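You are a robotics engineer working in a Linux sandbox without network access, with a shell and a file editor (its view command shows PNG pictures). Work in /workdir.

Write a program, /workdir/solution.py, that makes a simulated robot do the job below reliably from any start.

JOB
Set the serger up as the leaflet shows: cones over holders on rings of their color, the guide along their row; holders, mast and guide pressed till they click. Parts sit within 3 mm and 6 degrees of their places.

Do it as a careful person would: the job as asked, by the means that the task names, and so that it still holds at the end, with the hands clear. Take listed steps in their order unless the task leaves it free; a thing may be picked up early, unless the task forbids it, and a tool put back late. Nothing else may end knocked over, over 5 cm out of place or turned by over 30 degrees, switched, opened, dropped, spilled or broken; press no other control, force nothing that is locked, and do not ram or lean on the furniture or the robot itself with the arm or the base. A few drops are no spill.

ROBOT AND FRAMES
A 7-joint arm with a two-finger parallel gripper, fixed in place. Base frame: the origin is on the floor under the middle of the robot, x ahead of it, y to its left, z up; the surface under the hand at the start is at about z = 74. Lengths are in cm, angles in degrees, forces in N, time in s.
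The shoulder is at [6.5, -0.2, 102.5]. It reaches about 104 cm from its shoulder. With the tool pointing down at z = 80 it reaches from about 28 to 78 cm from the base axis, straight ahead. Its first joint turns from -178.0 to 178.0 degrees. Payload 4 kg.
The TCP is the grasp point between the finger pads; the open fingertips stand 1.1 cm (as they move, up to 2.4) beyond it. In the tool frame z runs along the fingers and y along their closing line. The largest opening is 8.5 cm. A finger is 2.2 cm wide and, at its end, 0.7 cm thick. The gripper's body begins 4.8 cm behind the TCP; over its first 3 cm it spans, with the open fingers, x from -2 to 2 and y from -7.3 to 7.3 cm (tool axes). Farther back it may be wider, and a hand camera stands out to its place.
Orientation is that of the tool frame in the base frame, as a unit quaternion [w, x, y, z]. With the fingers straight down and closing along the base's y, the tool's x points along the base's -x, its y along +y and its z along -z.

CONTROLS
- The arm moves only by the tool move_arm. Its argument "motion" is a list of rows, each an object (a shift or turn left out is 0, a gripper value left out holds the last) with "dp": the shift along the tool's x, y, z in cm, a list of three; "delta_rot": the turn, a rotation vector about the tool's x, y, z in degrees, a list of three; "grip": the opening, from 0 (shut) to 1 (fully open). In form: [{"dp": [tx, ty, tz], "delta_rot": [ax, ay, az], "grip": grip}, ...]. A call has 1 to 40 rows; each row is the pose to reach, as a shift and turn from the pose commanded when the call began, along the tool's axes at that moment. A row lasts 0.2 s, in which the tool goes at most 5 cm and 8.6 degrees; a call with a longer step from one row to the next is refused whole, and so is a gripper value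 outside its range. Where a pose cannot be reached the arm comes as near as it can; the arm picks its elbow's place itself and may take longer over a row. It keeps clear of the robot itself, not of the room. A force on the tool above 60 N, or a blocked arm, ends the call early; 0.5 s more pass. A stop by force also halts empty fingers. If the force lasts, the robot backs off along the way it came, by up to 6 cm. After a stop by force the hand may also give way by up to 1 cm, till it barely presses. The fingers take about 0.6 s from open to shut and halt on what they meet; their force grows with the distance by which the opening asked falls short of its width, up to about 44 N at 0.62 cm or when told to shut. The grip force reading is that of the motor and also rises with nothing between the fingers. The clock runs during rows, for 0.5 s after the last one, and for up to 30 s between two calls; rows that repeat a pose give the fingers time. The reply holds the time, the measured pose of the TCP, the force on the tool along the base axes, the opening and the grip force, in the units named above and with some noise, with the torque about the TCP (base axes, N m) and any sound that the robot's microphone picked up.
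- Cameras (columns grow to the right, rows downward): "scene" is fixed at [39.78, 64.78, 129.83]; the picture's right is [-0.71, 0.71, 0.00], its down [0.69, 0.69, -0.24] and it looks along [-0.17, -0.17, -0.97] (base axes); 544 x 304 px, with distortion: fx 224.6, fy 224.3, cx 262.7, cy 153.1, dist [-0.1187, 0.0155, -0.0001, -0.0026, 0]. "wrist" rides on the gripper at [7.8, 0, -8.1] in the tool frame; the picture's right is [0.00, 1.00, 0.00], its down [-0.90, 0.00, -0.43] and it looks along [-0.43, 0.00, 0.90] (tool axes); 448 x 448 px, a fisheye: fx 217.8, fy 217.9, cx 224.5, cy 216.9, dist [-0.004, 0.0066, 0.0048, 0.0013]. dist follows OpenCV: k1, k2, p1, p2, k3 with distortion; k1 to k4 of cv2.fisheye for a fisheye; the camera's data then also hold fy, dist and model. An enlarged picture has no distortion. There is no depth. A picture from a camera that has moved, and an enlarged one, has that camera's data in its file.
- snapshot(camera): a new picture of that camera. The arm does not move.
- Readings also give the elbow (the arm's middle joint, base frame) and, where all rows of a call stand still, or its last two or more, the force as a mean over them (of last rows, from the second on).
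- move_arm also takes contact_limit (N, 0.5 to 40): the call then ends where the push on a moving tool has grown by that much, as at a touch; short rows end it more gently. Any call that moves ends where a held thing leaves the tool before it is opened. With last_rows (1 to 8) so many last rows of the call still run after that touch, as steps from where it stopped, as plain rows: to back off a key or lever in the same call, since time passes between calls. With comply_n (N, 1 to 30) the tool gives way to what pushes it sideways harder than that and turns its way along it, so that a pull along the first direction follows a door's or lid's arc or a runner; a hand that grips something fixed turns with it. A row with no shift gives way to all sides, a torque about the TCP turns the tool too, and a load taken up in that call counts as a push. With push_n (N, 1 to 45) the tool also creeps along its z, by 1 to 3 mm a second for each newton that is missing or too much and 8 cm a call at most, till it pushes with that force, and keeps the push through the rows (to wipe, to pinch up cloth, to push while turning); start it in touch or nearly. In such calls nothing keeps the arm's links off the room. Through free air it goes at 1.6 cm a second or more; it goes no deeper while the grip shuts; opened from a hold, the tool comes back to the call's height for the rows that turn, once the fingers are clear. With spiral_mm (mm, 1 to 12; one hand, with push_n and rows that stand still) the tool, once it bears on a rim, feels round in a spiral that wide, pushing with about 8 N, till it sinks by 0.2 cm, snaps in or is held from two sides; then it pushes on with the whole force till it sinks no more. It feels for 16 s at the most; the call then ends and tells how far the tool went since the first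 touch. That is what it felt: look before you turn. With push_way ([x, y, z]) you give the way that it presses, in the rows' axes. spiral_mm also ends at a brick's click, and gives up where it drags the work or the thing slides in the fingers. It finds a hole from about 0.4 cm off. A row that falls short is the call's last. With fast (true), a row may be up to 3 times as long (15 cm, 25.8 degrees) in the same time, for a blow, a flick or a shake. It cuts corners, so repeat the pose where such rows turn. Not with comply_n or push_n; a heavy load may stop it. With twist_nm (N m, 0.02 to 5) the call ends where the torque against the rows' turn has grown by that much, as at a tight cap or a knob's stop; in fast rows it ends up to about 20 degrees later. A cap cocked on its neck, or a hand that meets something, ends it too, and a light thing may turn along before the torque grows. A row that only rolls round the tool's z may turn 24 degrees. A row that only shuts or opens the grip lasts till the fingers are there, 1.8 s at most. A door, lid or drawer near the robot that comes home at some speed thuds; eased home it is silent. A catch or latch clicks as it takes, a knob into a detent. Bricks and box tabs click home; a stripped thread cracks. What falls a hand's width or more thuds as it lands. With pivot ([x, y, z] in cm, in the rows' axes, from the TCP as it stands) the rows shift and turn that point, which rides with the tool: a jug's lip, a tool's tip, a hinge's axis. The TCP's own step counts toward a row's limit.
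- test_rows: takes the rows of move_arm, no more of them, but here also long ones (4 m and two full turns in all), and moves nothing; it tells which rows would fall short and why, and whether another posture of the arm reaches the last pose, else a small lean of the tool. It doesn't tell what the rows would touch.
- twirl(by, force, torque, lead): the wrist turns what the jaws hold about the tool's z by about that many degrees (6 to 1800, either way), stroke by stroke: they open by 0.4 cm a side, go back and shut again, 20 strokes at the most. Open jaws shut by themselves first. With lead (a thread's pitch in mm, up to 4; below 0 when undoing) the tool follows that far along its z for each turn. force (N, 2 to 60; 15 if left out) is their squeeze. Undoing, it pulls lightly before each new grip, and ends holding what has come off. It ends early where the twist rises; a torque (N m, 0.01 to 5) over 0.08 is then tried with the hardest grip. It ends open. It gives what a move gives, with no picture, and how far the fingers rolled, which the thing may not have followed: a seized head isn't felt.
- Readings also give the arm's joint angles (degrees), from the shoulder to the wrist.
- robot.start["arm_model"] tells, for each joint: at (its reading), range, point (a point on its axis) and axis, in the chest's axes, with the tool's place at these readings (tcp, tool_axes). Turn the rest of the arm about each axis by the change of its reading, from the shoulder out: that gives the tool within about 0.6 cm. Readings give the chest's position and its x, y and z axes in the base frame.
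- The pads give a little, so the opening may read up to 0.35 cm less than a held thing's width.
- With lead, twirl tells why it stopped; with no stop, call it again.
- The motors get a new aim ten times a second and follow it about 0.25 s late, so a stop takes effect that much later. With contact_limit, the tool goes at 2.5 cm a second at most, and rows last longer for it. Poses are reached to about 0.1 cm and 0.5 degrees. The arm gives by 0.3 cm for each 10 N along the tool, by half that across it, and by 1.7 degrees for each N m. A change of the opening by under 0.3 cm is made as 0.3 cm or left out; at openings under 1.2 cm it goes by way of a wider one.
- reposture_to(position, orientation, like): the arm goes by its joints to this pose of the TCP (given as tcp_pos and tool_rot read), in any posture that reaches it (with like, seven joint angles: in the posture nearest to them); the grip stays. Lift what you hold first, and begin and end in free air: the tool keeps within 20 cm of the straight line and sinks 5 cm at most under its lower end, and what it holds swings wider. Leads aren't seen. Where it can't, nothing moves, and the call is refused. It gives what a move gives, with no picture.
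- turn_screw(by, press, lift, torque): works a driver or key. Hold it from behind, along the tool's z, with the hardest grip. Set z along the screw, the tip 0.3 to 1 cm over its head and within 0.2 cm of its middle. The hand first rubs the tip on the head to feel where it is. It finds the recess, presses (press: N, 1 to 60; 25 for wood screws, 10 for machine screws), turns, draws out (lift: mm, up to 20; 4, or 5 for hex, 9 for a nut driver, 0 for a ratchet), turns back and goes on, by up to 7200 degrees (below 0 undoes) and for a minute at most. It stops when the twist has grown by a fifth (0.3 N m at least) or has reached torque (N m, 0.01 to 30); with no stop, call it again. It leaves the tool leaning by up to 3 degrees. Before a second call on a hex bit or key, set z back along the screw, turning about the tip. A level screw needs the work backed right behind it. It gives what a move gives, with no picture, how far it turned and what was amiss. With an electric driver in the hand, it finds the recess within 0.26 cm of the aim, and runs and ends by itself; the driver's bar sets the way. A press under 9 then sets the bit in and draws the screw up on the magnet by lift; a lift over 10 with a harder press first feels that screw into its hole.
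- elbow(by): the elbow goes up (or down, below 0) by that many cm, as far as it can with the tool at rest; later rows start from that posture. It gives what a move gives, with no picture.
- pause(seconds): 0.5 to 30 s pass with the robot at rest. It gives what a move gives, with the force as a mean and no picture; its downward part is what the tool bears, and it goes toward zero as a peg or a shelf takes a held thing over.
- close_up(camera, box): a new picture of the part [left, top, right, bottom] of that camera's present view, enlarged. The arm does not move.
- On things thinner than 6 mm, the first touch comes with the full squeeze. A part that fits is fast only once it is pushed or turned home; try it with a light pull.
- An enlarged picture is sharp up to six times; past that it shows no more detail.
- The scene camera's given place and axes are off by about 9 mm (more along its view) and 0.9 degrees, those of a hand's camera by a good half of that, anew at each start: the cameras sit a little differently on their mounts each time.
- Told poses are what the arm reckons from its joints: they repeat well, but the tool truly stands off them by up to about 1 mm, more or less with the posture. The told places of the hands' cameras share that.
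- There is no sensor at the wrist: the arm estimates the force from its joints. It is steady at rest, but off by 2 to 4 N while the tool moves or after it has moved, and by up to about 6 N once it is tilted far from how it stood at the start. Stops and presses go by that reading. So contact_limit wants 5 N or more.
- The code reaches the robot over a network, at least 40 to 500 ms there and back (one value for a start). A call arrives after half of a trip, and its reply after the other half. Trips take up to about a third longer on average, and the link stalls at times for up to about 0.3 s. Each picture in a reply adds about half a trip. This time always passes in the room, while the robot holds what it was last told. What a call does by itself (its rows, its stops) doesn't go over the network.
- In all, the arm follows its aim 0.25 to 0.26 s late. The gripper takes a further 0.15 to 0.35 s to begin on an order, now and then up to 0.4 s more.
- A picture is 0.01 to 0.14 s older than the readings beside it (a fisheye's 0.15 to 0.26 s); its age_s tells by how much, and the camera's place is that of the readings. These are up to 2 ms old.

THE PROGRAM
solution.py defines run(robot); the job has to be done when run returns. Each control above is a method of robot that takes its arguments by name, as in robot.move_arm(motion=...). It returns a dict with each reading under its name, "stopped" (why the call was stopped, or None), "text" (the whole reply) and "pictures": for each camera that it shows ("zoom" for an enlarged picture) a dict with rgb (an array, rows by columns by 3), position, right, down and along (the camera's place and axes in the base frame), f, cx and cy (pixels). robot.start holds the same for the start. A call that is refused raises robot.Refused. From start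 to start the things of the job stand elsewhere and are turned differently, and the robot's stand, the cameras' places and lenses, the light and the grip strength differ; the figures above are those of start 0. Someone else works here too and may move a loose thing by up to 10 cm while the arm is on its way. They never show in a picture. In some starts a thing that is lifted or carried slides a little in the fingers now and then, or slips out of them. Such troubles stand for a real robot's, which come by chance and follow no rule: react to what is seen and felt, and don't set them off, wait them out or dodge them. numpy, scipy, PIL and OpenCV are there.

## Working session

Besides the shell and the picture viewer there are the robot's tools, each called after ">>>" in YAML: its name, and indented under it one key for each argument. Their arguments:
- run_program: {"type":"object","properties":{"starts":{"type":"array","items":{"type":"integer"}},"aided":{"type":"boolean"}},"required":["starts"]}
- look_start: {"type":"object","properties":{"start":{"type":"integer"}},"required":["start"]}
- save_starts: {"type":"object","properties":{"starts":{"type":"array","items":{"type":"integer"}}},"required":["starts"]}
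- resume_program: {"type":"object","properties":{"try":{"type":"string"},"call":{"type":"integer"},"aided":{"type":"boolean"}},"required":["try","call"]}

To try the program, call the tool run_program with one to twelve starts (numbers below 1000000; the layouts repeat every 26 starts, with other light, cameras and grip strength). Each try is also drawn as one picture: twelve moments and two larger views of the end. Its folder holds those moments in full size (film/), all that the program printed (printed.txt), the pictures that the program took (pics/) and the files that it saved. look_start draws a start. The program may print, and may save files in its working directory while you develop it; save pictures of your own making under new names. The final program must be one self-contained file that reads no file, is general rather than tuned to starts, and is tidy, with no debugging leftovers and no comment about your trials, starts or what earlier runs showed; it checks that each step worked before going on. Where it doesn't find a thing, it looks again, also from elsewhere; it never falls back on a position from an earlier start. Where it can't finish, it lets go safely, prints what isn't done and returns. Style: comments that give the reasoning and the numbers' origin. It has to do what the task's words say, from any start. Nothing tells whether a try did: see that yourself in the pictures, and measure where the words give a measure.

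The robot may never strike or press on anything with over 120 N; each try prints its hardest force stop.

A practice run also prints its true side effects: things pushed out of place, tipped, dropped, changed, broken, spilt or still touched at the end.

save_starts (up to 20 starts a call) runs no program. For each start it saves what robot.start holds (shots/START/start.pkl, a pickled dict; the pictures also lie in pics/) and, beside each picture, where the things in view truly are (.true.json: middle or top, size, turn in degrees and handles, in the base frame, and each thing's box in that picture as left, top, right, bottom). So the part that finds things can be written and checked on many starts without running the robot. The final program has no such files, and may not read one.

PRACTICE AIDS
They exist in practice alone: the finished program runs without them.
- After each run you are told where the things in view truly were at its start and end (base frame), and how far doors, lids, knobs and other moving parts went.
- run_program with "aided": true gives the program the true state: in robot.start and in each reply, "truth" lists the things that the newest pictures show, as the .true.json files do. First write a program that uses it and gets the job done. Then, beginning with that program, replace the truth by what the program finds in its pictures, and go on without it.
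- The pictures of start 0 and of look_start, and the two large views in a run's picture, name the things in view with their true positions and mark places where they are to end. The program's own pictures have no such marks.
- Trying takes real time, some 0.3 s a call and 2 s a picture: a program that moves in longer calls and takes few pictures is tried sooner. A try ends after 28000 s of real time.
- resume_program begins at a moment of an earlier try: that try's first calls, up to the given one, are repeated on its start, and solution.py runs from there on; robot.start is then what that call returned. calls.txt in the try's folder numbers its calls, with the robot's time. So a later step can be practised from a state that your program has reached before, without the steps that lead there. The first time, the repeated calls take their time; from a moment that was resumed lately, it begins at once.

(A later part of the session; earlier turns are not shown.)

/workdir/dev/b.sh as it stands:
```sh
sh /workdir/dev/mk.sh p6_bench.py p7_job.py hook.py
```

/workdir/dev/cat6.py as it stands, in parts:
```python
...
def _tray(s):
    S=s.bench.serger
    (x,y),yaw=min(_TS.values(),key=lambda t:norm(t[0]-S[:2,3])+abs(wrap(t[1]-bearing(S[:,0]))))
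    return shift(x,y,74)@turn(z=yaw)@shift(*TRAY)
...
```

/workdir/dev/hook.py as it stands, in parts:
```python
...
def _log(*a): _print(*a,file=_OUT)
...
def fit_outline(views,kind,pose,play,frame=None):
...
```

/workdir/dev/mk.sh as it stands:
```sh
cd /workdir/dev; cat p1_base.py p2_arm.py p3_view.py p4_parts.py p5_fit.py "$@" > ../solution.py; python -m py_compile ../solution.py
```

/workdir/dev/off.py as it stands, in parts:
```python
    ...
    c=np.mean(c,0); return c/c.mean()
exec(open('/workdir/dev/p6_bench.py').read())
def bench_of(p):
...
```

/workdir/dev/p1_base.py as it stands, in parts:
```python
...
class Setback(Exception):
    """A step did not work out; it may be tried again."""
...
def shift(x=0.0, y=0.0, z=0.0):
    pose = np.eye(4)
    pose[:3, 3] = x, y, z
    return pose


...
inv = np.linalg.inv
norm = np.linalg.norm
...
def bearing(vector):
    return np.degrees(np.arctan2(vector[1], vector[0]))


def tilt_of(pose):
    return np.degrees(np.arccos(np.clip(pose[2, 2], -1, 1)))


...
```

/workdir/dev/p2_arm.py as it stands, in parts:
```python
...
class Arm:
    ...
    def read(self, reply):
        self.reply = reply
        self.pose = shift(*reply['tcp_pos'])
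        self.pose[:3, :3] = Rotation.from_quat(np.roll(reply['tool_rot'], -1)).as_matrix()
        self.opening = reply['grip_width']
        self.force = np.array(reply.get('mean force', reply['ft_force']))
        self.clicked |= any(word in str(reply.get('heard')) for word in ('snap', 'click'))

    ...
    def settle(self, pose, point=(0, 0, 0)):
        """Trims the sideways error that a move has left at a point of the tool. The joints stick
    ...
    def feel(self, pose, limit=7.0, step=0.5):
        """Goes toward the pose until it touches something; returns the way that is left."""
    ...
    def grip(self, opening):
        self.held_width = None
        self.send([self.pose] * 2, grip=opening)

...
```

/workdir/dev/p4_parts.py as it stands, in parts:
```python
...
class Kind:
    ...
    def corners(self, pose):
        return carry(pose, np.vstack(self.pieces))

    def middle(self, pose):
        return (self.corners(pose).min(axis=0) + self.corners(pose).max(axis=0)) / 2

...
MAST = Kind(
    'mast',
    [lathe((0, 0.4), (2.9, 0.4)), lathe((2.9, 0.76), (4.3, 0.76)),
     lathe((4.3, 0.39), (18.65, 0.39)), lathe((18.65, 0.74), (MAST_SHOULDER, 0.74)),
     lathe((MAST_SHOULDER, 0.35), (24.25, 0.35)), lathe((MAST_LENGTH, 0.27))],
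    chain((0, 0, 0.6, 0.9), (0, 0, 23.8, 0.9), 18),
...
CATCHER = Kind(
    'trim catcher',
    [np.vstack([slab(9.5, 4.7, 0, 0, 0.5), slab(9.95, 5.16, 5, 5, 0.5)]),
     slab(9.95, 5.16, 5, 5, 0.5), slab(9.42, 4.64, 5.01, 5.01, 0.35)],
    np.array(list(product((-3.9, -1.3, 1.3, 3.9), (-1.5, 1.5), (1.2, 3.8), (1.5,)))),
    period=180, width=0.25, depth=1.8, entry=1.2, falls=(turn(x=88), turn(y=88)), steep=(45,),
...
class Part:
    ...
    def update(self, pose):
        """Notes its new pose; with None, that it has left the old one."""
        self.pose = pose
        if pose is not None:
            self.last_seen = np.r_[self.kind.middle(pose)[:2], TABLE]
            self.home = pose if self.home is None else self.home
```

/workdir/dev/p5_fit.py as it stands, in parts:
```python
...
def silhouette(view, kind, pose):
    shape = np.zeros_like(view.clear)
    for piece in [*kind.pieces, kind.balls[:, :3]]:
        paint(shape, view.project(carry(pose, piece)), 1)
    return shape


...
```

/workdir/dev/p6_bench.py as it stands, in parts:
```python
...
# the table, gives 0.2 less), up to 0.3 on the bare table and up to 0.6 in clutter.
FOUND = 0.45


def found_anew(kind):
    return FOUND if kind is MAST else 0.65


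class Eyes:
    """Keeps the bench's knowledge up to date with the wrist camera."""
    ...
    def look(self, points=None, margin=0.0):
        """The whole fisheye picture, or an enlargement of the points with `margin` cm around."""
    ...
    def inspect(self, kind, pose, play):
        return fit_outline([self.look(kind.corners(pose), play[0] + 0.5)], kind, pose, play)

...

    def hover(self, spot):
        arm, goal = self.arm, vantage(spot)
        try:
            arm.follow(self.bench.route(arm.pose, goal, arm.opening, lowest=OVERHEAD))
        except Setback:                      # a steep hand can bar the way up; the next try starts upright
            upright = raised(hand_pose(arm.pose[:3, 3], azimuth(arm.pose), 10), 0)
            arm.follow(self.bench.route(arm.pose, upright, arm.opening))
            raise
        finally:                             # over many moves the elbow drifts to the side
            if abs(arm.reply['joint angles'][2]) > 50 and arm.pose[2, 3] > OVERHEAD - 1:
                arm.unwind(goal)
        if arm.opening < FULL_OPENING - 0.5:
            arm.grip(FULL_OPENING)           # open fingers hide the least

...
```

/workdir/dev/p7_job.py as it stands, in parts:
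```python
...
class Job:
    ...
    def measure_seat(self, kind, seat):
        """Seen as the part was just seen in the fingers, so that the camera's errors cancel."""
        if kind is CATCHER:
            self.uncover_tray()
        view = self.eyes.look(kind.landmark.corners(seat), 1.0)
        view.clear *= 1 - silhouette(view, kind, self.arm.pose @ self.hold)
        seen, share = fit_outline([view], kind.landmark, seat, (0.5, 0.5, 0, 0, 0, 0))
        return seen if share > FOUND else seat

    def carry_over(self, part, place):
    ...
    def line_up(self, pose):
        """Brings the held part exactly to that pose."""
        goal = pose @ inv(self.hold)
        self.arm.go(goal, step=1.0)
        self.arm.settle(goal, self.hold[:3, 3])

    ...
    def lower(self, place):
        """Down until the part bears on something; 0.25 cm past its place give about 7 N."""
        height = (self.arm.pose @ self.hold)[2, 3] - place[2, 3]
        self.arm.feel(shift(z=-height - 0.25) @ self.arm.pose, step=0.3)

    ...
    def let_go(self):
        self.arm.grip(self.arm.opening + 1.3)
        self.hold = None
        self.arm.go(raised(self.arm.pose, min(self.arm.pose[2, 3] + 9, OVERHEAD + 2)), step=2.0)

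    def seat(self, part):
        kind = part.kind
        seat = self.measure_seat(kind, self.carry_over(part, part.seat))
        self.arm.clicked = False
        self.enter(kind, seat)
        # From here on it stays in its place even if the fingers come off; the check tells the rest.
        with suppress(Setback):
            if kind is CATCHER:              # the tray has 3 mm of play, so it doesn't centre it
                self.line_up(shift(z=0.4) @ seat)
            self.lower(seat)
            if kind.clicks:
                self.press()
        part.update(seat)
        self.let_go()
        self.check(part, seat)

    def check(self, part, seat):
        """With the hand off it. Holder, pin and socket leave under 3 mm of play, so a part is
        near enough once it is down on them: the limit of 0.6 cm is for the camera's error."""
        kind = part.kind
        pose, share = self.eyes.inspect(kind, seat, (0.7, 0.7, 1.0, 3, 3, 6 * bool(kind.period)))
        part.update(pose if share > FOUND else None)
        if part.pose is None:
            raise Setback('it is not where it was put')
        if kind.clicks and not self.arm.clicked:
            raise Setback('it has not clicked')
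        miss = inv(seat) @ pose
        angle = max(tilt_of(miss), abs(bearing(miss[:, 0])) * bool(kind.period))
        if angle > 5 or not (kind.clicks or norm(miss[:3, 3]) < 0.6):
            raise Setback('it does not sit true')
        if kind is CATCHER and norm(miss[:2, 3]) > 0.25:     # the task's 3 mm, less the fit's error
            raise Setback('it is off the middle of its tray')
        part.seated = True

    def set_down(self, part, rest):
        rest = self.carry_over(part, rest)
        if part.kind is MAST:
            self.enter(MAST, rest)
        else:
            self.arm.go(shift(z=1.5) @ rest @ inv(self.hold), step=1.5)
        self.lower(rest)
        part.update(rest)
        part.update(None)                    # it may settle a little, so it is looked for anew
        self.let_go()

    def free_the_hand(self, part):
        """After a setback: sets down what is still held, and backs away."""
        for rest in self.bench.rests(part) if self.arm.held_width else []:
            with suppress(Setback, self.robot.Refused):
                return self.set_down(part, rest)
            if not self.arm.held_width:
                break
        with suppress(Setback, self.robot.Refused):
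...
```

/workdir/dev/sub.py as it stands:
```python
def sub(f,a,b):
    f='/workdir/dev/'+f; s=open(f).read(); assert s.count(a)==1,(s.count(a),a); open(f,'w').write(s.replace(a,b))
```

```bash
cd /workdir; for d in runs/065_*; do echo == $d; grep -E "STAGE|miss trim|fit tray|>>>|fit trim" $d/log.txt | cut -c1-220; done
```

```text
== runs/065_start143
     fit trim catcher 0.90 at [ -3.43 -42.37   0.  ] tilt 0.0 moved [-0.12 -0.04  0.  ] [ 0.   0.  -1.6] truth off [-0.25 -0.13  0.  ] tilt 0
     fit trim catcher 0.83 at [ -3.34 -42.34   0.  ] tilt 0.0 moved [0.09 0.03 0.  ] [ 0.   0.  -0.2] truth off [-0.16 -0.1   0.  ] tilt 0
     fit trim catcher 0.89 at [ -3.27 -42.32   0.  ] tilt 0.0 moved [0.08 0.02 0.  ] [ 0.   0.  -0.2] truth off [-0.08 -0.08  0.  ] tilt 0
     fit trim catcher 0.80 at [ -3.17 -42.17   6.1 ] tilt 0.1 moved [ 0.13  0.   -0.09] [-0.  0. -0.] truth off [-0.08 -0.03  0.01] tilt 0
     fit trim catcher 0.81 at [ -3.15 -42.16   6.14] tilt 0.1 moved [ 0.13  0.   -0.13] [0.  0.1 0. ] truth off [-0.06 -0.02  0.05] tilt 0
     fit trim catcher 0.81 at [ -3.15 -42.16   6.15] tilt 0.1 moved [ 0.13  0.   -0.14] [ 0.   0.1 -0. ] truth off [-0.06 -0.02  0.05] tilt 0
     fit trim catcher 0.73 at [ -8.03 -26.72   5.7 ] tilt 0.2 moved [ 0.06 -0.   -0.06] [ 0.   0.4 -0. ] truth off [-0.07 -0.12  0.1 ] tilt 0
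     fit trim catcher 0.70 at [ -8.03 -26.79   5.7 ] tilt 1.2 moved [ 0.12  0.   -0.09] [0.  1.3 0. ] truth off [-0.07 -0.15  0.11] tilt 0
     fit trim catcher 0.70 at [ -8.03 -26.79   5.71] tilt 1.1 moved [ 0.12  0.   -0.1 ] [0.  1.2 0. ] truth off [-0.07 -0.15  0.11] tilt 0
     fit tray 0.83 at [ -7.61 -26.63   1.  ] tilt 0.0 moved [0.39 0.07 0.  ] [0. 0. 0.] 
     fit trim catcher 0.69 at [ -7.58 -26.63   1.28] tilt 0.4 moved [-0.01  0.   -0.01] [-0.  0. -0.] truth off [-0.01 -0.14  0.08] tilt 0
     fit trim catcher 0.75 at [ -7.58 -26.66   1.29] tilt 0.8 moved [ 0.01 -0.   -0.03] [-0.   0.4  0. ] truth off [-0.01 -0.14  0.09] tilt 0
     fit trim catcher 0.75 at [ -7.58 -26.67   1.29] tilt 0.9 moved [ 0.02 -0.   -0.03] [ 0.   0.5 -0. ] truth off [-0.01 -0.15  0.09] tilt 0
STAGE seat [-0.05 -0.04  0.  ]
STAGE before lower true [0.  0.  2.8] tilt 1 mine (array([-0.05, -0.11,  2.84]), array([ 0.1 , -0.23])) hand [-4.9  -0.08  5.42] [-89.9 -20.6   2.6]
STAGE after lower  true [0.  0.  2.5] tilt 0 mine (array([-0.07, -0.08,  2.57]), array([ 0.1 , -0.23])) hand [-4.92 -0.05  5.15] [-89.9 -20.6   2.6]
STAGE released     true [0.  0.  2.5] tilt 0 mine None hand [-4.94 -0.02 14.22] [-89.8 -20.5   2.7]
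     fit trim catcher 0.87 at [ -7.65 -26.65   1.  ] tilt 0.2 moved [-0.04 -0.02 -0.  ] [-0.2  0.1 -0.9] truth off [-0.08 -0.06  0.  ] tilt 0
     miss trim catcher [-0.04 -0.02 -0.  ] 0.9
>>> The serger is set up.
== runs/065_start144
     fit trim catcher 0.92 at [ 11.16 -42.63   0.  ] tilt 0.0 moved [-0.01  0.13  0.  ] [0.  0.  1.1] truth off [-0.05 -0.07  0.  ] tilt 0
     fit trim catcher 0.90 at [ 11.26 -42.69   0.  ] tilt 0.0 moved [ 0.04 -0.12  0.  ] [ 0.   0.  -0.2] truth off [-0.02 -0.19  0.  ] tilt 0
     fit trim catcher 0.89 at [ 11.29 -42.7    0.  ] tilt 0.0 moved [ 0.01 -0.02  0.  ] [ 0.   0.  -0.1] truth off [-0.01 -0.21  0.  ] tilt 0
     fit trim catcher 0.73 at [ 11.19 -42.75   6.12] tilt 0.5 moved [ 0.02 -0.   -0.16] [ 0.  -0.3  0. ] truth off [-0.11  0.    0.22] tilt 0
     fit trim catcher 0.74 at [ 11.2  -42.73   6.16] tilt 0.6 moved [-0.01 -0.   -0.2 ] [ 0.  -0.6  0. ] truth off [-0.1   0.01  0.27] tilt 0
     fit trim catcher 0.73 at [ 11.2  -42.72   6.16] tilt 0.6 moved [-0.01 -0.   -0.21] [ 0.  -0.7  0. ] truth off [-0.1   0.01  0.27] tilt 0
     fit trim catcher 0.53 at [ -7.97 -26.68   5.47] tilt 0.7 moved [ 0.03 -0.    0.17] [ 0.  -0.6 -0. ] truth off [ 0.11 -0.18  0.68] tilt 0
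     fit trim catcher 0.65 at [ -8.02 -26.66   5.09] tilt 0.2 moved [-0.03 -0.    0.56] [-0.  -0.1  0. ] truth off [ 0.06 -0.12  0.29] tilt 0
     fit trim catcher 0.65 at [ -8.03 -26.66   5.09] tilt 0.3 moved [-0.03 -0.    0.56] [-0.  -0.2  0. ] truth off [ 0.06 -0.11  0.29] tilt 0
     fit tray 0.68 at [ -7.89 -26.68   1.  ] tilt 0.0 moved [ 0.09 -0.07  0.  ] [ 0.  0. -0.] 
     fit trim catcher 0.62 at [ -7.82 -26.68   1.68] tilt 0.4 moved [ 0.07 -0.    0.01] [-0.  -0.1  0. ] truth off [ 0.11 -0.17  0.69] tilt 0
     fit trim catcher 0.63 at [ -7.88 -26.66   1.26] tilt 0.2 moved [ 0.   -0.    0.43] [-0.   0.3  0. ] truth off [ 0.06 -0.1   0.27] tilt 0
     fit trim catcher 0.64 at [ -7.88 -26.66   1.27] tilt 0.3 moved [ 0.01 -0.    0.42] [-0.   0.4  0. ] truth off [ 0.06 -0.1   0.27] tilt 0
STAGE seat [ 0.02 -0.    0.  ]
STAGE before lower true [-0.15 -0.01  2.6 ] tilt 1 mine (array([ 0.04, -0.03,  3.22]), array([-0.31, -0.17])) hand [-0.1  -2.51  6.05] [-0.5  0.7  2.7]
STAGE after lower  true [-0.15 -0.01  2.5 ] tilt 0 mine (array([-0.02, -0.05,  3.17]), array([-0.1 , -0.08])) hand [-0.14 -2.52  6.  ] [-0.4  0.5  2.6]
STAGE released     true [-0.22  0.06  2.5 ] tilt 0 mine None hand [-0.41 -2.41 15.05] [-0.4  0.6  2.6]
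     fit trim catcher 0.77 at [ -8.08 -26.56   1.02] tilt 0.4 moved [-0.05  0.23  0.02] [-0.4  0.  -0.5] truth off [0.08 0.02 0.02] tilt 0
     miss trim catcher [ 0.19 -0.13  0.02] 0.5
>>> The serger is set up.
== runs/065_start146
     fit trim catcher 0.90 at [-11.51 -48.49   0.  ] tilt 0.0 moved [-0.06  0.01  0.  ] [ 0.   0.  -0.2] truth off [ 0.06 -0.07  0.  ] tilt 0
     fit trim catcher 0.86 at [-11.71 -48.54   0.  ] tilt 0.0 moved [-0.2  -0.05  0.  ] [0.  0.  0.2] truth off [-0.15 -0.11  0.  ] tilt 0
     fit trim catcher 0.84 at [-11.68 -48.57   0.  ] tilt 0.0 moved [ 0.04 -0.03  0.  ] [ 0.   0.  -0.2] truth off [-0.11 -0.15  0.  ] tilt 0
     fit trim catcher 0.62 at [-11.81 -48.49   5.99] tilt 0.3 moved [-0.17 -0.    0.08] [-0.  0. -0.] truth off [-0.03  0.04 -0.  ] tilt 0
     fit trim catcher 0.62 at [-11.81 -48.49   5.98] tilt 0.3 moved [-0.17  0.    0.1 ] [-0.  0. -0.] truth off [-0.04  0.05 -0.02] tilt 0
     fit trim catcher 0.62 at [-11.81 -48.49   5.98] tilt 0.3 moved [-0.17 -0.    0.1 ] [-0.   0.1 -0. ] truth off [-0.04  0.05 -0.02] tilt 0
     fit trim catcher 0.57 at [ -8.   -26.72   5.67] tilt 0.2 moved [ 0.01 -0.   -0.01] [ 0.   0.1 -0. ] truth off [-0.02  0.03 -0.02] tilt 0
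     fit trim catcher 0.55 at [ -8.   -26.76   5.69] tilt 0.7 moved [ 0.04 -0.   -0.04] [-0.   0.7 -0. ] truth off [-0.02  0.01 -0.01] tilt 0
     fit trim catcher 0.55 at [ -8.   -26.76   5.69] tilt 0.8 moved [ 0.04  0.   -0.04] [ 0.   0.8 -0. ] truth off [-0.02  0.02 -0.01] tilt 0
     fit tray 0.76 at [ -8.31 -26.69   1.  ] tilt 0.0 moved [-0.31  0.01  0.  ] [ 0.  0. -0.] 
     fit trim catcher 0.49 at [ -8.34 -26.75   1.3 ] tilt 0.3 moved [ 0.02 -0.   -0.  ] [0. 0. 0.] truth off [-0.06  0.    0.01] tilt 0
     fit trim catcher 0.48 at [ -8.34 -26.79   1.31] tilt 0.7 moved [ 0.05  0.   -0.02] [-0.   0.4 -0. ] truth off [-0.06 -0.02  0.02] tilt 0
     fit trim catcher 0.49 at [ -8.34 -26.78   1.3 ] tilt 0.6 moved [ 0.05  0.   -0.01] [-0.   0.3  0. ] truth off [-0.06 -0.02  0.01] tilt 0
STAGE seat [-0.13 -0.05  0.  ]
STAGE before lower true [-0.1 -0.1  2.9] tilt 0 mine (array([-0.15, -0.08,  2.89]), array([-0.19, -0.11])) hand [-5.01 -0.5   5.55] [-88.7 -20.2   2.9]
STAGE after lower  true [-0.1 -0.2  2.5] tilt 0 mine (array([-0.13, -0.1 ,  2.5 ]), array([-0.27, -0.03])) hand [-5.   -0.51  5.15] [-88.7 -20.1   3. ]
STAGE released     true [-0.1 -0.1  2.5] tilt 0 mine None hand [-4.94 -0.55 13.94] [-88.8 -20.4   2.6]
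     fit trim catcher 0.83 at [ -8.48 -26.95   1.04] tilt 0.6 moved [-0.17 -0.26  0.04] [-0.6 -0.   0.5] truth off [-0.2  -0.18  0.05] tilt 0
     miss trim catcher [-0.17 -0.26  0.04] 0.6
     miss trim catcher [-0.17 -0.26  0.04] 0.6
>>> trim catcher: it is off the middle of its tray
     fit trim catcher 0.82 at [ -8.47 -26.97   1.04] tilt 0.6 moved [ 0.01 -0.02  0.  ] [0. 0. 0.] truth off [-0.2  -0.21  0.05] tilt 0
     fit trim catcher 0.70 at [ -8.48 -26.94   1.04] tilt 0.6 moved [-0.01  0.03  0.  ] [ 0. -0. -0.] truth off [-0.21 -0.17  0.05] tilt 0
     fit trim catcher 0.57 at [ -8.56 -26.73   7.07] tilt 0.8 moved [-0.2   0.    0.07] [ 0. -0. -0.] truth off [0.02 0.05 0.07] tilt 0
     fit trim catcher 0.58 at [ -8.56 -26.7    7.04] tilt 0.5 moved [-0.22  0.    0.11] [ 0.  -0.3 -0. ] truth off [0.02 0.06 0.05] tilt 0
     fit trim catcher 0.61 at [ -8.56 -26.67   7.02] tilt 0.1 moved [-0.24  0.    0.14] [ 0.  -0.9 -0. ] truth off [0.02 0.07 0.02] tilt 0
     fit trim catcher 0.55 at [ -7.96 -26.68   5.64] tilt 0.2 moved [-0.    0.    0.05] [-0. -0. -0.] truth off [0.01 0.06 0.05] tilt 1
     fit trim catcher 0.56 at [ -7.96 -26.68   5.63] tilt 0.2 moved [-0.    0.    0.07] [ 0. -0. -0.] truth off [0.01 0.06 0.03] tilt 1
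     fit trim catcher 0.57 at [ -7.96 -26.68   5.62] tilt 0.2 moved [0.   0.   0.07] [0.  0.1 0. ] truth off [0.01 0.06 0.03] tilt 1
     fit tray 0.78 at [ -8.3  -26.76   1.  ] tilt 0.0 moved [-0.29 -0.06  0.  ] [ 0.  0. -0.] 
     fit trim catcher 0.51 at [ -8.34 -26.82   1.24] tilt 0.0 moved [0.02 0.   0.  ] [ 0. -0. -0.] truth off [-0.06  0.02 -0.05] tilt 1
     fit trim catcher 0.49 at [ -8.34 -26.77   1.2 ] tilt 1.1 moved [-0.02  0.    0.06] [-0.  -1.1  0. ] truth off [-0.06  0.02 -0.1 ] tilt 1
     fit trim catcher 0.51 at [ -8.34 -26.76   1.2 ] tilt 1.0 moved [-0.02  0.    0.06] [ 0. -1. -0.] truth off [-0.06  0.03 -0.1 ] tilt 1
STAGE seat [-0.12 -0.12  0.  ]
STAGE before lower true [-0.1 -0.1  2.9] tilt 1 mine (array([-0.09, -0.1 ,  2.9 ]), array([-0.17, -0.04])) hand [-4.96 -0.55  5.6 ] [-88.8 -20.    2.8]
STAGE after lower  true [-0.1 -0.1  2.6] tilt 1 mine (array([-0.1 , -0.12,  2.55]), array([-0.02, -0.03])) hand [-4.96 -0.58  5.27] [-88.8 -20.    2.7]
STAGE released     true [-0.1 -0.2  2.5] tilt 0 mine None hand [-4.93 -0.49 14.28] [-88.8 -20.    2.7]
     fit trim catcher 0.84 at [ -8.42 -26.9    1.01] tilt 0.2 moved [-0.12 -0.15  0.01] [-0.1 -0.2  0.1] truth off [-0.15 -0.06  0.01] tilt 0
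     miss trim catcher [-0.13 -0.15  0.01] 0.2
>>> The serger is set up.
== runs/065_start149
     fit trim catcher 0.90 at [ -1.8  -47.17   0.  ] tilt 0.0 moved [-0.16  0.07  0.  ] [0.  0.  1.7] truth off [-0.06 -0.08  0.  ] tilt 0
     fit trim catcher 0.87 at [ -1.89 -47.     0.  ] tilt 0.0 moved [0.06 0.19 0.  ] [ 0.   0.  -0.1] truth off [-0.    0.11  0.  ] tilt 0
     fit trim catcher 0.84 at [ -1.93 -46.98   0.  ] tilt 0.0 moved [-0.02  0.04  0.  ] [0.  0.  0.3] truth off [-0.02  0.14  0.  ] tilt 0
     fit trim catcher 0.75 at [ -1.93 -46.96   6.07] tilt 0.2 moved [-0.07  0.   -0.1 ] [-0.  0.  0.] truth off [-0.    0.16  0.07] tilt 0
     fit trim catcher 0.76 at [ -1.93 -46.96   6.07] tilt 0.2 moved [-0.07  0.   -0.1 ] [-0.  0.  0.] truth off [-0.    0.16  0.08] tilt 0
     fit trim catcher 0.77 at [ -1.93 -46.97   6.08] tilt 0.2 moved [-0.07  0.   -0.11] [0. 0. 0.] truth off [-0.    0.15  0.08] tilt 0
     fit trim catcher 0.70 at [ -8.03 -26.65   5.73] tilt 0.3 moved [-0.04 -0.    0.  ] [-0.  0.  0.] truth off [0.08 0.08 0.04] tilt 0
     fit trim catcher 0.72 at [ -8.03 -26.69   5.75] tilt 0.8 moved [-0.   -0.   -0.03] [0.  0.7 0. ] truth off [0.07 0.07 0.05] tilt 0
     fit trim catcher 0.72 at [ -8.03 -26.72   5.76] tilt 1.4 moved [ 0.02 -0.   -0.05] [-0.   1.2 -0. ] truth off [0.07 0.07 0.06] tilt 0
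     fit tray 0.80 at [ -8.09 -26.6    1.  ] tilt 0.0 moved [0.   0.13 0.  ] [0. 0. 0.] 
     fit trim catcher 0.65 at [ -8.1  -26.68   1.25] tilt 0.1 moved [ 0.03  0.   -0.08] [0. 0. 0.] truth off [0.12 0.09 0.06] tilt 0
     fit trim catcher 0.68 at [ -8.1  -26.68   1.26] tilt 0.1 moved [ 0.04 -0.   -0.1 ] [0.  0.1 0. ] truth off [0.12 0.09 0.07] tilt 0
     fit trim catcher 0.67 at [ -8.1  -26.69   1.26] tilt 0.1 moved [ 0.05  0.   -0.1 ] [0.  0.2 0. ] truth off [0.12 0.09 0.07] tilt 0
STAGE seat [0.   0.09 0.  ]
STAGE before lower true [-0.03 -0.13  2.9 ] tilt 0 mine (array([0.02, 0.01, 3.  ]), array([-0.08,  0.09])) hand [-4.83 -0.23  5.46] [-88.8 -19.9   2.7]
STAGE after lower  true [ 0.05 -0.06  2.5 ] tilt 0 mine (array([0.02, 0.08, 2.62]), array([-0.08,  0.09])) hand [-4.83 -0.16  5.08] [-88.8 -19.9   2.7]
STAGE released     true [ 0.05 -0.06  2.5 ] tilt 0 mine None hand [-4.84 -0.11 14.1 ] [-89.2 -19.8   2.4]
     fit trim catcher 0.83 at [ -8.09 -26.7    1.03] tilt 0.5 moved [-0.07 -0.07  0.03] [-0.3  0.4  0.3] truth off [0.03 0.09 0.03] tilt 0
     miss trim catcher [-0.    0.09  0.03] 0.5
>>> The serger is set up.
== runs/065_start150
     fit trim catcher 0.84 at [-13.47 -44.7    0.  ] tilt 0.0 moved [-0.06  0.04  0.  ] [ 0.   0.  -0.9] truth off [0.01 0.05 0.  ] tilt 0
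     fit trim catcher 0.81 at [-13.45 -44.81   0.  ] tilt 0.0 moved [ 0.09 -0.06  0.  ] [ 0.   0.  -0.2] truth off [ 0.1  -0.02  0.  ] tilt 0
     fit trim catcher 0.86 at [-13.42 -44.77   0.  ] tilt 0.0 moved [-0.01  0.04  0.  ] [0.  0.  0.1] truth off [0.09 0.02 0.  ] tilt 0
     fit trim catcher 0.72 at [-13.44 -44.85   5.97] tilt 0.2 moved [-0.09  0.    0.09] [-0. -0. -0.] truth off [ 0.04  0.05 -0.12] tilt 0
     fit trim catcher 0.78 at [-13.33 -44.8    5.79] tilt 0.9 moved [-0.1   0.    0.31] [-0.   0.9 -0. ] truth off [ 0.06  0.13 -0.3 ] tilt 0
     fit trim catcher 0.77 at [-13.31 -44.78   5.78] tilt 1.1 moved [-0.08  0.    0.33] [-0.   1.1  0. ] truth off [ 0.07  0.15 -0.31] tilt 0
     fit trim catcher 0.75 at [ -8.04 -26.66   5.36] tilt 0.1 moved [-0.17 -0.    0.23] [-0.  0.  0.] truth off [-0.01 -0.02  0.06] tilt 2
     fit trim catcher 0.79 at [ -8.02 -26.65   5.31] tilt 0.1 moved [-0.18 -0.    0.28] [-0.  0.  0.] truth off [-0.   -0.01  0.01] tilt 2
     fit trim catcher 0.78 at [ -8.02 -26.65   5.3 ] tilt 0.2 moved [-0.18 -0.    0.29] [-0.   0.1 -0. ] truth off [-0.   -0.01  0.  ] tilt 2
     fit tray 0.70 at [ -8.24 -26.74   1.  ] tilt 0.0 moved [-0.14 -0.2   0.  ] [0. 0. 0.] 
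     fit trim catcher 0.71 at [ -8.27 -26.76   1.24] tilt 0.1 moved [-0.04  0.    0.06] [-0. -0. -0.] truth off [-0.    0.05 -0.05] tilt 2
     fit trim catcher 0.73 at [ -8.06 -26.75   1.02] tilt 2.2 moved [0.01 0.   0.36] [-0.   2.2 -0. ] truth off [ 0.07  0.14 -0.28] tilt 2
     fit trim catcher 0.71 at [ -8.03 -26.75   1.02] tilt 2.7 moved [0.03 0.   0.38] [-0.   2.7 -0. ] truth off [ 0.08  0.14 -0.28] tilt 2
STAGE seat [-0.02 -0.02  0.  ]
STAGE before lower true [-0.01 -0.01  3.  ] tilt 2 mine (array([-0.03,  0.  ,  2.92]), array([-0.04, -0.05])) hand [-0.37 -2.49  6.01] [-1.4 36.   3.1]
STAGE after lower  true [-0.08 -0.08  2.7 ] tilt 2 mine (array([-0.04, -0.04,  2.63]), array([ 0.1, -0.1])) hand [-0.37 -2.53  5.72] [-1.4 35.9  3.2]
STAGE released     true [-0.08 -0.08  2.5 ] tilt 0 mine None hand [-0.34 -2.41 14.73] [-1.4 35.9  3. ]
     fit trim catcher 0.80 at [ -8.34 -26.84   1.02] tilt 0.0 moved [ 0.   -0.15  0.02] [ 0.  0. -0.] truth off [ 0.01 -0.06  0.03] tilt 0
     miss trim catcher [-0.1  -0.11  0.02] 0.0
>>> The serger is set up.
```

```bash
cd /workdir/dev; cp p7_job.py p7_job_v4.bak; python - <<'E'
from sub import sub
sub('p7_job.py','''        view = self.eyes.look(kind.landmark.corners(seat), 1.0)
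        view.clear *= 1 - silhouette(view, kind, self.arm.pose @ self.hold)
        seen, share = fit_outline([view], kind.landmark, seat, (0.5, 0.5, 0, 0, 0, 0))
        return seen if share > FOUND else seat
''','''        return self.eyes.inspect_seat(kind, seat, self.arm.pose @ self.hold)
''')
sub('p6_bench.py','''    def hover(self, spot):
''','''    def inspect_seat(self, kind, seat, pose, needed=FOUND):
        """The seat as its landmark shows it beside a part at that pose; if it is hidden, as it was."""
        view = self.look(kind.landmark.corners(seat), 1.0)
        view.clear *= 1 - silhouette(view, kind, pose)
        seen, share = fit_outline([view], kind.landmark, seat, (0.5, 0.5, 0, 0, 0, 0))
        return seen if share > needed else seat

    def hover(self, spot):
''')
sub('p6_bench.py','''FOUND = 0.45


def found_anew(kind):
    return FOUND if kind is MAST else 0.65
''','''FOUND, CERTAIN = 0.45, 0.65


def found_anew(kind):
    return FOUND if kind is MAST else CERTAIN
''')
s=open('p7_job.py').read()
a=s.index("        part.update(seat)\n        self.let_go()\n"); b=s.index("    def set_down")
s=s[:a]+'''        part.update(seat)
        hand = self.arm.pose
        self.let_go()
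        if kind is CATCHER:
            self.centre(part, seat, hand)
        else:
            self.check(part, seat)
        part.seated = True

    def check(self, part, seat):
        """With the hand off it. Holder, pin and socket leave under 3 mm of play, so a part is
        near enough once it is down on them: the limit of 0.6 cm is for the camera's error."""
        kind = part.kind
        pose, share = self.eyes.inspect(kind, seat, (0.7, 0.7, 1.0, 3, 3, 6 * bool(kind.period)))
        part.update(pose if share > FOUND else None)
        if part.pose is None:
            raise Setback('it is not where it was put')
        if kind.clicks and not self.arm.clicked:
            raise Setback('it has not clicked')
        miss = inv(seat) @ pose
        angle = max(tilt_of(miss), abs(bearing(miss[:, 0])) * bool(kind.period))
        if angle > 5 or not (kind.clicks or norm(miss[:3, 3]) < 0.6):
            raise Setback('it does not sit true')

    def centre(self, part, seat, hand):
        """Catcher and tray are measured from the same place, so that the camera's errors cancel.
        If it stands off the middle, it is pinched again where the hand let go, and shifted."""
        arm = self.arm
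        # Half of the task's 3 mm is the aim; all of them, less the fit's error, will do.
        for limit in (0.15, 0.2, 0.25, 0.25):
            self.check(part, seat)
            tray = self.eyes.inspect_seat(CATCHER, seat, part.pose, CERTAIN)
            offset = (CATCHER.middle(part.pose) - tray[:3, 3])[:2]
            if norm(offset) < limit:
                return
            if arm.feel(hand) > 0.4:
                break
            arm.settle(hand)
            arm.grip(0)
            self.hold = inv(arm.pose) @ shift(*offset) @ seat
            self.line_up(shift(z=0.4) @ seat)
            self.lower(seat)
            hand = arm.pose
            self.let_go()
        raise Setback('it is off the middle of its tray')

'''+s[b:]
open('p7_job.py','w').write(s)
E
cat > cat7.py <<'E'
_lu=Job.line_up
_N=[0]
def _lu2(s,pose):
    import sys
    if sys._getframe(1).f_code.co_name=='seat':
        r=np.random.default_rng(int(abs(pose[0,3])*1e4)); pose=shift(*r.choice([-1,1],2)*0.18)@pose
    _lu(s,pose)
Job.line_up=_lu2
_is=Eyes.inspect_seat
def _is2(s,kind,seat,pose,*a):
    r=_is(s,kind,seat,pose,*a)
    if a: _log('STAGE offset',(inv(_tray(s))[:3,:3]@(CATCHER.middle(pose)-r[:3,3]))[:2],r is seat)
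    return r
Eyes.inspect_seat=_is2
E
sh mk.sh p6_bench.py p7_job.py hook.py cat3.py cat6.py cat7.py
```

```text
(no output)
```

>>> run_program:
  starts: [133,139,143,144,146,150,116]
  aided: true

```text
start 133: the program ran to its end; ended at 114 s after 72 calls; force stops 0; side effects: none; picture: runs/066_start133/film.png
truly, at the start (base frame, cm): serger cone middle [11.8, 41.6, 79.6], turned -103.0 degrees; serger cone middle [6.1, 78.9, 79.6], turned 1.0 degrees; serger cone middle [26.4, 62.2, 79.6], turned 120.0 degrees; serger cone middle [0.1, 69.7, 79.6], turned 33.0 degrees; trim catcher middle [70.3, 19.2, 76.5], turned -90.0 degrees; cone holder middle [6.1, 56.0, 76.0], turned -24.0 degrees; cone holder middle [0.5, 50.2, 76.0], turned 27.0 degrees; cone holder middle [-10.8, 68.6, 76.0], turned 121.0 degrees; cone holder middle [17.4, 52.1, 76.0], turned -33.0 degrees; thread mast middle [15.0, 69.5, 87.0], turned -35.0 degrees; thread guide middle [54.1, 21.2, 75.2], turned -137.0 degrees
truly, at the end (base frame, cm): serger cone middle [11.8, 41.6, 79.6], turned -103.0 degrees; serger cone middle [6.1, 78.9, 79.6], turned 1.0 degrees; serger cone middle [26.4, 62.2, 79.6], turned 120.0 degrees; serger cone middle [0.1, 69.7, 79.6], turned 33.0 degrees; trim catcher middle [41.8, 19.5, 77.5], turned 46.0 degrees; cone holder middle [6.1, 56.0, 76.0], turned -24.0 degrees; cone holder middle [0.5, 50.2, 76.0], turned 27.0 degrees; cone holder middle [-10.8, 68.6, 76.0], turned 121.0 degrees; cone holder middle [17.4, 52.1, 76.0], turned -33.0 degrees; thread mast middle [15.0, 69.5, 87.0], turned -35.0 degrees; thread guide middle [54.1, 21.2, 75.2], turned -137.0 degrees
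The serger is set up.

start 139: the program ran to its end; ended at 122 s after 69 calls; force stops 0; side effects: none; picture: runs/066_start139/film.png
truly, at the start (base frame, cm): serger cone middle [61.6, 58.9, 79.6], turned 109.0 degrees; serger cone middle [52.4, 33.9, 79.6], turned -90.0 degrees; serger cone middle [48.3, 45.7, 79.6], turned -61.0 degrees; serger cone middle [45.9, 56.0, 79.6], turned 109.0 degrees; trim catcher middle [56.3, -34.5, 76.5], turned -66.0 degrees; cone holder middle [37.5, 27.0, 76.0], turned 48.0 degrees; cone holder middle [71.0, 26.0, 76.0], turned -106.0 degrees; cone holder middle [46.9, 23.0, 76.0], turned -2.0 degrees; cone holder middle [60.7, 29.1, 76.0], turned 95.0 degrees; thread mast middle [59.9, 44.3, 87.0], turned -53.0 degrees; thread guide middle [60.8, -17.6, 75.2], turned 3.0 degrees; mast block middle [59.9, 44.3, 75.7], turned -53.0 degrees
truly, at the end (base frame, cm): serger cone middle [61.6, 58.9, 79.6], turned 109.0 degrees; serger cone middle [52.4, 33.9, 79.6], turned -90.0 degrees; serger cone middle [48.3, 45.7, 79.6], turned -61.0 degrees; serger cone middle [45.9, 56.0, 79.6], turned 109.0 degrees; trim catcher middle [43.3, -10.7, 77.5], turned 180.0 degrees; cone holder middle [37.5, 27.0, 76.0], turned 48.0 degrees; cone holder middle [71.0, 26.0, 76.0], turned -106.0 degrees; cone holder middle [46.9, 23.0, 76.0], turned -2.0 degrees; cone holder middle [60.7, 29.1, 76.0], turned 95.0 degrees; thread mast middle [59.9, 44.3, 87.0], turned -53.0 degrees; thread guide middle [60.8, -17.6, 75.2], turned 3.0 degrees
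The serger is set up.

start 143: the program ran to its end; ended at 99 s after 66 calls; force stops 0; side effects: none; picture: runs/066_start143/film.png
truly, at the start (base frame, cm): serger cone middle [45.5, 25.9, 79.6], turned 28.0 degrees; serger cone middle [37.0, 49.8, 79.6], turned 18.0 degrees; serger cone middle [62.4, 58.3, 79.6], turned -9.0 degrees; serger cone middle [48.8, 45.2, 79.6], turned -76.0 degrees; trim catcher middle [47.5, -26.4, 76.5], turned -51.0 degrees; cone holder middle [41.0, 35.4, 76.0], turned 105.0 degrees; cone holder middle [32.2, 39.3, 76.0], turned -31.0 degrees; cone holder middle [58.2, 24.9, 76.0], turned -100.0 degrees; cone holder middle [65.6, 30.0, 76.0], turned -93.0 degrees; thread mast middle [64.2, 44.1, 87.0], turned -75.0 degrees; thread guide middle [61.6, -22.8, 75.2], turned 103.0 degrees
truly, at the end (base frame, cm): serger cone middle [45.5, 25.9, 79.6], turned 28.0 degrees; serger cone middle [37.0, 49.8, 79.6], turned 18.0 degrees; serger cone middle [62.4, 58.3, 79.6], turned -9.0 degrees; serger cone middle [48.8, 45.2, 79.6], turned -76.0 degrees; trim catcher middle [43.4, -10.7, 77.5], turned 180.0 degrees; cone holder middle [41.0, 35.4, 76.0], turned 105.0 degrees; cone holder middle [32.2, 39.3, 76.0], turned -31.0 degrees; cone holder middle [58.2, 24.9, 76.0], turned -100.0 degrees; cone holder middle [65.6, 30.0, 76.0], turned -93.0 degrees; thread mast middle [64.2, 44.1, 87.0], turned -75.0 degrees; thread guide middle [61.6, -22.8, 75.2], turned 103.0 degrees
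The serger is set up.

start 144: the program ran to its end; ended at 229 s after 107 calls; force stops 0; side effects: none; picture: runs/066_start144/film.png
truly, at the start (base frame, cm): serger cone middle [38.9, -13.6, 79.6], turned -35.0 degrees; serger cone middle [82.2, 11.6, 79.6], turned 23.0 degrees; serger cone middle [65.5, 3.6, 79.6], turned 146.0 degrees; serger cone middle [73.6, -2.9, 79.6], turned -97.0 degrees; trim catcher middle [32.3, -62.9, 76.5], turned 11.0 degrees; cone holder middle [56.8, -5.7, 76.0], turned 167.0 degrees; cone holder middle [56.6, -17.8, 76.0], turned 158.0 degrees; cone holder middle [92.2, -7.7, 76.0], turned 70.0 degrees; cone holder middle [70.1, -27.6, 76.0], turned 30.0 degrees; thread mast middle [76.4, -16.8, 87.0], turned -137.0 degrees; mast block middle [76.4, -16.8, 75.7], turned -137.0 degrees
truly, at the end (base frame, cm): serger cone middle [38.9, -13.6, 79.6], turned -35.0 degrees; serger cone middle [82.2, 11.6, 79.6], turned 23.0 degrees; serger cone middle [65.5, 3.6, 79.6], turned 146.0 degrees; serger cone middle [73.6, -2.9, 79.6], turned -97.0 degrees; trim catcher middle [30.0, -38.2, 77.5], turned -45.0 degrees; cone holder middle [56.8, -5.7, 76.0], turned 167.0 degrees; cone holder middle [56.6, -17.8, 76.0], turned 158.0 degrees; cone holder middle [92.2, -7.7, 76.0], turned 70.0 degrees; cone holder middle [70.1, -27.6, 76.0], turned 30.0 degrees; thread mast middle [76.4, -16.8, 87.0], turned -137.0 degrees; thread guide middle [50.8, -57.6, 75.2], turned 173.0 degrees
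trim catcher: it slipped out of the fingers
The serger is set up.

start 146: the program ran to its end; ended at 99 s after 66 calls; force stops 0; side effects: none; picture: runs/066_start146/film.png
truly, at the start (base frame, cm): serger cone middle [42.3, 29.2, 79.6], turned -177.0 degrees; serger cone middle [37.5, 46.2, 79.6], turned -15.0 degrees; serger cone middle [62.1, 20.6, 79.6], turned -164.0 degrees; serger cone middle [50.7, 43.6, 79.6], turned 156.0 degrees; trim catcher middle [40.0, -42.5, 76.5], turned 40.0 degrees; cone holder middle [56.0, 31.3, 76.0], turned -18.0 degrees; cone holder middle [41.2, 16.2, 76.0], turned -7.0 degrees; cone holder middle [51.3, 12.7, 76.0], turned 56.0 degrees; cone holder middle [63.1, 45.7, 76.0], turned -150.0 degrees; thread mast middle [69.1, 30.5, 87.0], turned -95.0 degrees; thread guide middle [68.1, -28.0, 75.2], turned 155.0 degrees
truly, at the end (base frame, cm): serger cone middle [42.3, 29.2, 79.6], turned -177.0 degrees; serger cone middle [37.5, 46.2, 79.6], turned -15.0 degrees; serger cone middle [62.1, 20.6, 79.6], turned -164.0 degrees; serger cone middle [50.7, 43.6, 79.6], turned 156.0 degrees; trim catcher middle [43.4, -20.6, 77.5], turned 0.0 degrees; cone holder middle [56.0, 31.3, 76.0], turned -18.0 degrees; cone holder middle [41.2, 16.2, 76.0], turned -7.0 degrees; cone holder middle [51.3, 12.7, 76.0], turned 56.0 degrees; thread mast middle [69.1, 30.5, 87.0], turned -95.0 degrees; thread guide middle [68.1, -28.0, 75.2], turned 155.0 degrees
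The serger is set up.

start 150: the program ran to its end; ended at 102 s after 71 calls; force stops 0; side effects: none; picture: runs/066_start150/film.png
truly, at the start (base frame, cm): serger cone middle [23.2, 65.0, 79.6], turned -15.0 degrees; serger cone middle [21.9, 47.1, 79.6], turned -39.0 degrees; serger cone middle [40.2, 42.2, 79.6], turned -154.0 degrees; serger cone middle [12.9, 51.6, 79.6], turned 39.0 degrees; trim catcher middle [68.5, -7.5, 76.5], turned -111.0 degrees; cone holder middle [38.2, 14.3, 76.0], turned -32.0 degrees; cone holder middle [31.5, 35.6, 76.0], turned -57.0 degrees; cone holder middle [25.0, 28.8, 76.0], turned 15.0 degrees; cone holder middle [45.9, 52.7, 76.0], turned -155.0 degrees; thread mast middle [35.8, 56.8, 87.0], turned -27.0 degrees; thread guide middle [72.6, 14.7, 75.2], turned 67.0 degrees
truly, at the end (base frame, cm): serger cone middle [23.2, 65.0, 79.6], turned -15.0 degrees; serger cone middle [21.9, 47.1, 79.6], turned -39.0 degrees; serger cone middle [40.2, 42.2, 79.6], turned -154.0 degrees; serger cone middle [12.9, 51.6, 79.6], turned 39.0 degrees; trim catcher middle [59.4, 8.9, 77.5], turned -135.0 degrees; cone holder middle [38.2, 14.3, 76.0], turned -32.0 degrees; cone holder middle [31.5, 35.6, 76.0], turned -57.0 degrees; cone holder middle [25.0, 28.8, 76.0], turned 15.0 degrees; cone holder middle [45.9, 52.7, 76.0], turned -155.0 degrees; thread mast middle [35.8, 56.8, 87.0], turned -27.0 degrees; thread guide middle [72.6, 14.7, 75.2], turned 67.0 degrees
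The serger is set up.

start 116: the program ran to its end; ended at 98 s after 66 calls; force stops 0; side effects: none; picture: runs/066_start116/film.png
truly, at the start (base frame, cm): serger cone middle [51.8, 43.1, 79.6], turned -104.0 degrees; serger cone middle [39.9, 61.1, 79.6], turned 62.0 degrees; serger cone middle [57.0, 66.8, 79.6], turned -71.0 degrees; serger cone middle [63.8, 34.9, 79.6], turned -174.0 degrees; cone holder middle [39.9, 47.9, 76.0], turned 151.0 degrees; cone holder middle [49.7, 35.1, 76.0], turned -89.0 degrees; cone holder middle [43.5, 27.1, 76.0], turned -158.0 degrees; cone holder middle [77.3, 19.8, 76.0], turned 24.0 degrees; thread mast middle [59.4, 55.2, 87.0], turned -116.0 degrees; thread guide middle [52.8, -20.3, 75.2], turned 148.0 degrees; mast block middle [59.4, 55.2, 75.7], turned -116.0 degrees
truly, at the end (base frame, cm): serger cone middle [51.8, 43.1, 79.6], turned -104.0 degrees; serger cone middle [39.9, 61.1, 79.6], turned 62.0 degrees; serger cone middle [57.0, 66.8, 79.6], turned -71.0 degrees; serger cone middle [63.8, 34.9, 79.6], turned -174.0 degrees; trim catcher middle [48.4, -5.7, 77.5], turned 0.0 degrees; cone holder middle [39.9, 47.9, 76.0], turned 151.0 degrees; cone holder middle [49.7, 35.1, 76.0], turned -89.0 degrees; cone holder middle [43.5, 27.1, 76.0], turned -158.0 degrees; cone holder middle [77.3, 19.8, 76.0], turned 24.0 degrees; thread mast middle [59.4, 55.2, 87.0], turned -116.0 degrees; thread guide middle [52.8, -20.3, 75.2], turned 148.0 degrees
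The serger is set up.
```

```bash
cd /workdir; for d in runs/066_*; do echo == $d; grep -E "STAGE (rel|off)|fit tray|>>>" $d/log.txt | cut -c1-150; done
```

```text
== runs/066_start116
     fit tray 0.68 at [ -8.08 -27.03   1.  ] tilt 0.0 moved [-0.08 -0.33  0.  ] [0. 0. 0.] 
STAGE released     true [-0.1 -0.1  2.5] tilt 0 mine None hand [ 4.78 -0.66 14.1 ] [-90.5 -19.9  -2.9]
     fit tray 0.81 at [ -8.11 -27.03   1.  ] tilt 0.0 moved [-0.03 -0.    0.  ] [0. 0. 0.] 
STAGE offset [-0.17 -0.07] False
STAGE released     true [ 0.1 -0.   2.5] tilt 0 mine None hand [ 4.98 -0.69 13.93] [-90.5 -20.   -2.8]
     fit tray 0.79 at [ -8.1  -26.97   1.  ] tilt 0.0 moved [-0.02  0.06  0.  ] [0. 0. 0.] 
STAGE offset [ 0.07 -0.04] False
>>> The serger is set up.
== runs/066_start133
     fit tray 0.79 at [ -8.39 -26.87   1.  ] tilt 0.0 moved [-0.15 -0.4   0.  ] [0. 0. 0.] 
STAGE released     true [-0.1   0.08  2.5 ] tilt 0 mine None hand [-4.9  -0.62 14.05] [-88.7 -20.2   2.4]
     fit tray 0.83 at [ -8.4  -26.88   1.  ] tilt 0.0 moved [-0.   -0.01  0.  ] [0. 0. 0.] 
STAGE offset [-0.13  0.1 ] False
STAGE released     true [ 0.05 -0.06  2.5 ] tilt 0 mine None hand [-4.72 -0.57 14.16] [-88.6 -20.2   2.4]
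     fit tray 0.87 at [ -8.4  -26.87   1.  ] tilt 0.0 moved [-0.01  0.    0.  ] [0. 0. 0.] 
STAGE offset [ 0.07 -0.07] False
>>> The serger is set up.
== runs/066_start139
     fit tray 0.73 at [ -7.69 -26.52   1.  ] tilt 0.0 moved [0.31 0.18 0.  ] [0. 0. 0.] 
STAGE released     true [-0.2  0.   2.5] tilt 0 mine None hand [ 4.62  0.28 14.53] [-91.1 -16.6  -2.5]
     fit tray 0.76 at [ -7.56 -26.51   1.  ] tilt 0.0 moved [0.13 0.01 0.  ] [0. 0. 0.] 
STAGE offset [-0.2  -0.04] False
STAGE released     true [0.  0.  2.5] tilt 0 mine None hand [ 4.78  0.3  14.59] [-90.9 -16.7  -2.3]
     fit tray 0.76 at [ -7.56 -26.48   1.  ] tilt 0.0 moved [0.12 0.04 0.  ] [0. 0. 0.] 
STAGE offset [-0.07 -0.04] False
>>> The serger is set up.
== runs/066_start143
     fit tray 0.82 at [ -7.74 -26.46   1.  ] tilt 0.0 moved [0.26 0.24 0.  ] [ 0.  0. -0.] 
STAGE released     true [0.2 0.2 2.5] tilt 0 mine None hand [-4.62  0.23 14.23] [-89.6 -20.5   2.7]
     fit tray 0.84 at [ -7.79 -26.52   1.  ] tilt 0.0 moved [-0.05 -0.06  0.  ] [ 0.  0. -0.] 
STAGE offset [0.23 0.17] False
STAGE released     true [0.1 0.  2.5] tilt 0 mine None hand [-4.89  0.06 13.97] [-89.5 -20.5   2.6]
     fit tray 0.83 at [ -7.78 -26.5    1.  ] tilt 0.0 moved [-0.03 -0.04  0.  ] [ 0.  0. -0.] 
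STAGE offset [ 0.06 -0.05] False
>>> The serger is set up.
== runs/066_start144
>>> trim catcher: it slipped out of the fingers
     fit tray 0.72 at [ -7.86 -26.95   1.  ] tilt 0.0 moved [-0.08 -0.27  0.  ] [0. 0. 0.] 
STAGE released     true [0.06 0.2  2.5 ] tilt 0 mine None hand [-4.78  0.08 13.71] [-87.6 -44.    3.4]
     fit tray 0.83 at [ -7.86 -26.95   1.  ] tilt 0.0 moved [-0.01 -0.01  0.  ] [0. 0. 0.] 
STAGE offset [0.09 0.28] False
STAGE released     true [-0.08 -0.08  2.5 ] tilt 0 mine None hand [-4.88 -0.21 13.57] [-87.6 -44.    3.4]
     fit tray 0.76 at [ -7.87 -26.92   1.  ] tilt 0.0 moved [0.01 0.02 0.  ] [0. 0. 0.] 
STAGE offset [-0.01 -0.05] False
>>> The serger is set up.
== runs/066_start146
     fit tray 0.79 at [ -8.01 -26.79   1.  ] tilt 0.0 moved [-0.01 -0.09  0.  ] [0. 0. 0.] 
STAGE released     true [0.2 0.  2.5] tilt 0 mine None hand [-4.73 -0.2  13.95] [-89.1 -19.9   2.5]
     fit tray 0.78 at [ -8.03 -26.76   1.  ] tilt 0.0 moved [-0.01  0.03  0.  ] [0. 0. 0.] 
STAGE offset [0.15 0.01] False
STAGE released     true [0.1 0.1 2.5] tilt 0 mine None hand [-4.87 -0.13 14.17] [-89.1 -19.9   2.5]
     fit tray 0.78 at [ -8.04 -26.77   1.  ] tilt 0.0 moved [-0.03  0.02  0.  ] [0. 0. 0.] 
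STAGE offset [0.01 0.07] False
>>> The serger is set up.
== runs/066_start150
     fit tray 0.70 at [ -7.81 -26.78   1.  ] tilt 0.0 moved [0.19 0.08 0.  ] [0. 0. 0.] 
STAGE released     true [-0.29 -0.01  2.5 ] tilt 0 mine None hand [-0.85 -2.43 14.54] [-2.3 37.   2.8]
     fit tray 0.68 at [ -7.83 -26.85   1.  ] tilt 0.0 moved [ 0.04 -0.06  0.  ] [0. 0. 0.] 
STAGE offset [-0.25 -0.01] False
STAGE released     true [-0.01 -0.01  2.5 ] tilt 0 mine None hand [-0.54 -2.49 14.48] [-1.5 36.9  3. ]
     fit tray 0.78 at [ -7.81 -26.82   1.  ] tilt 0.0 moved [ 0.03 -0.03  0.  ] [0. 0. 0.] 
STAGE offset [-0.   -0.07] False
>>> The serger is set up.
```

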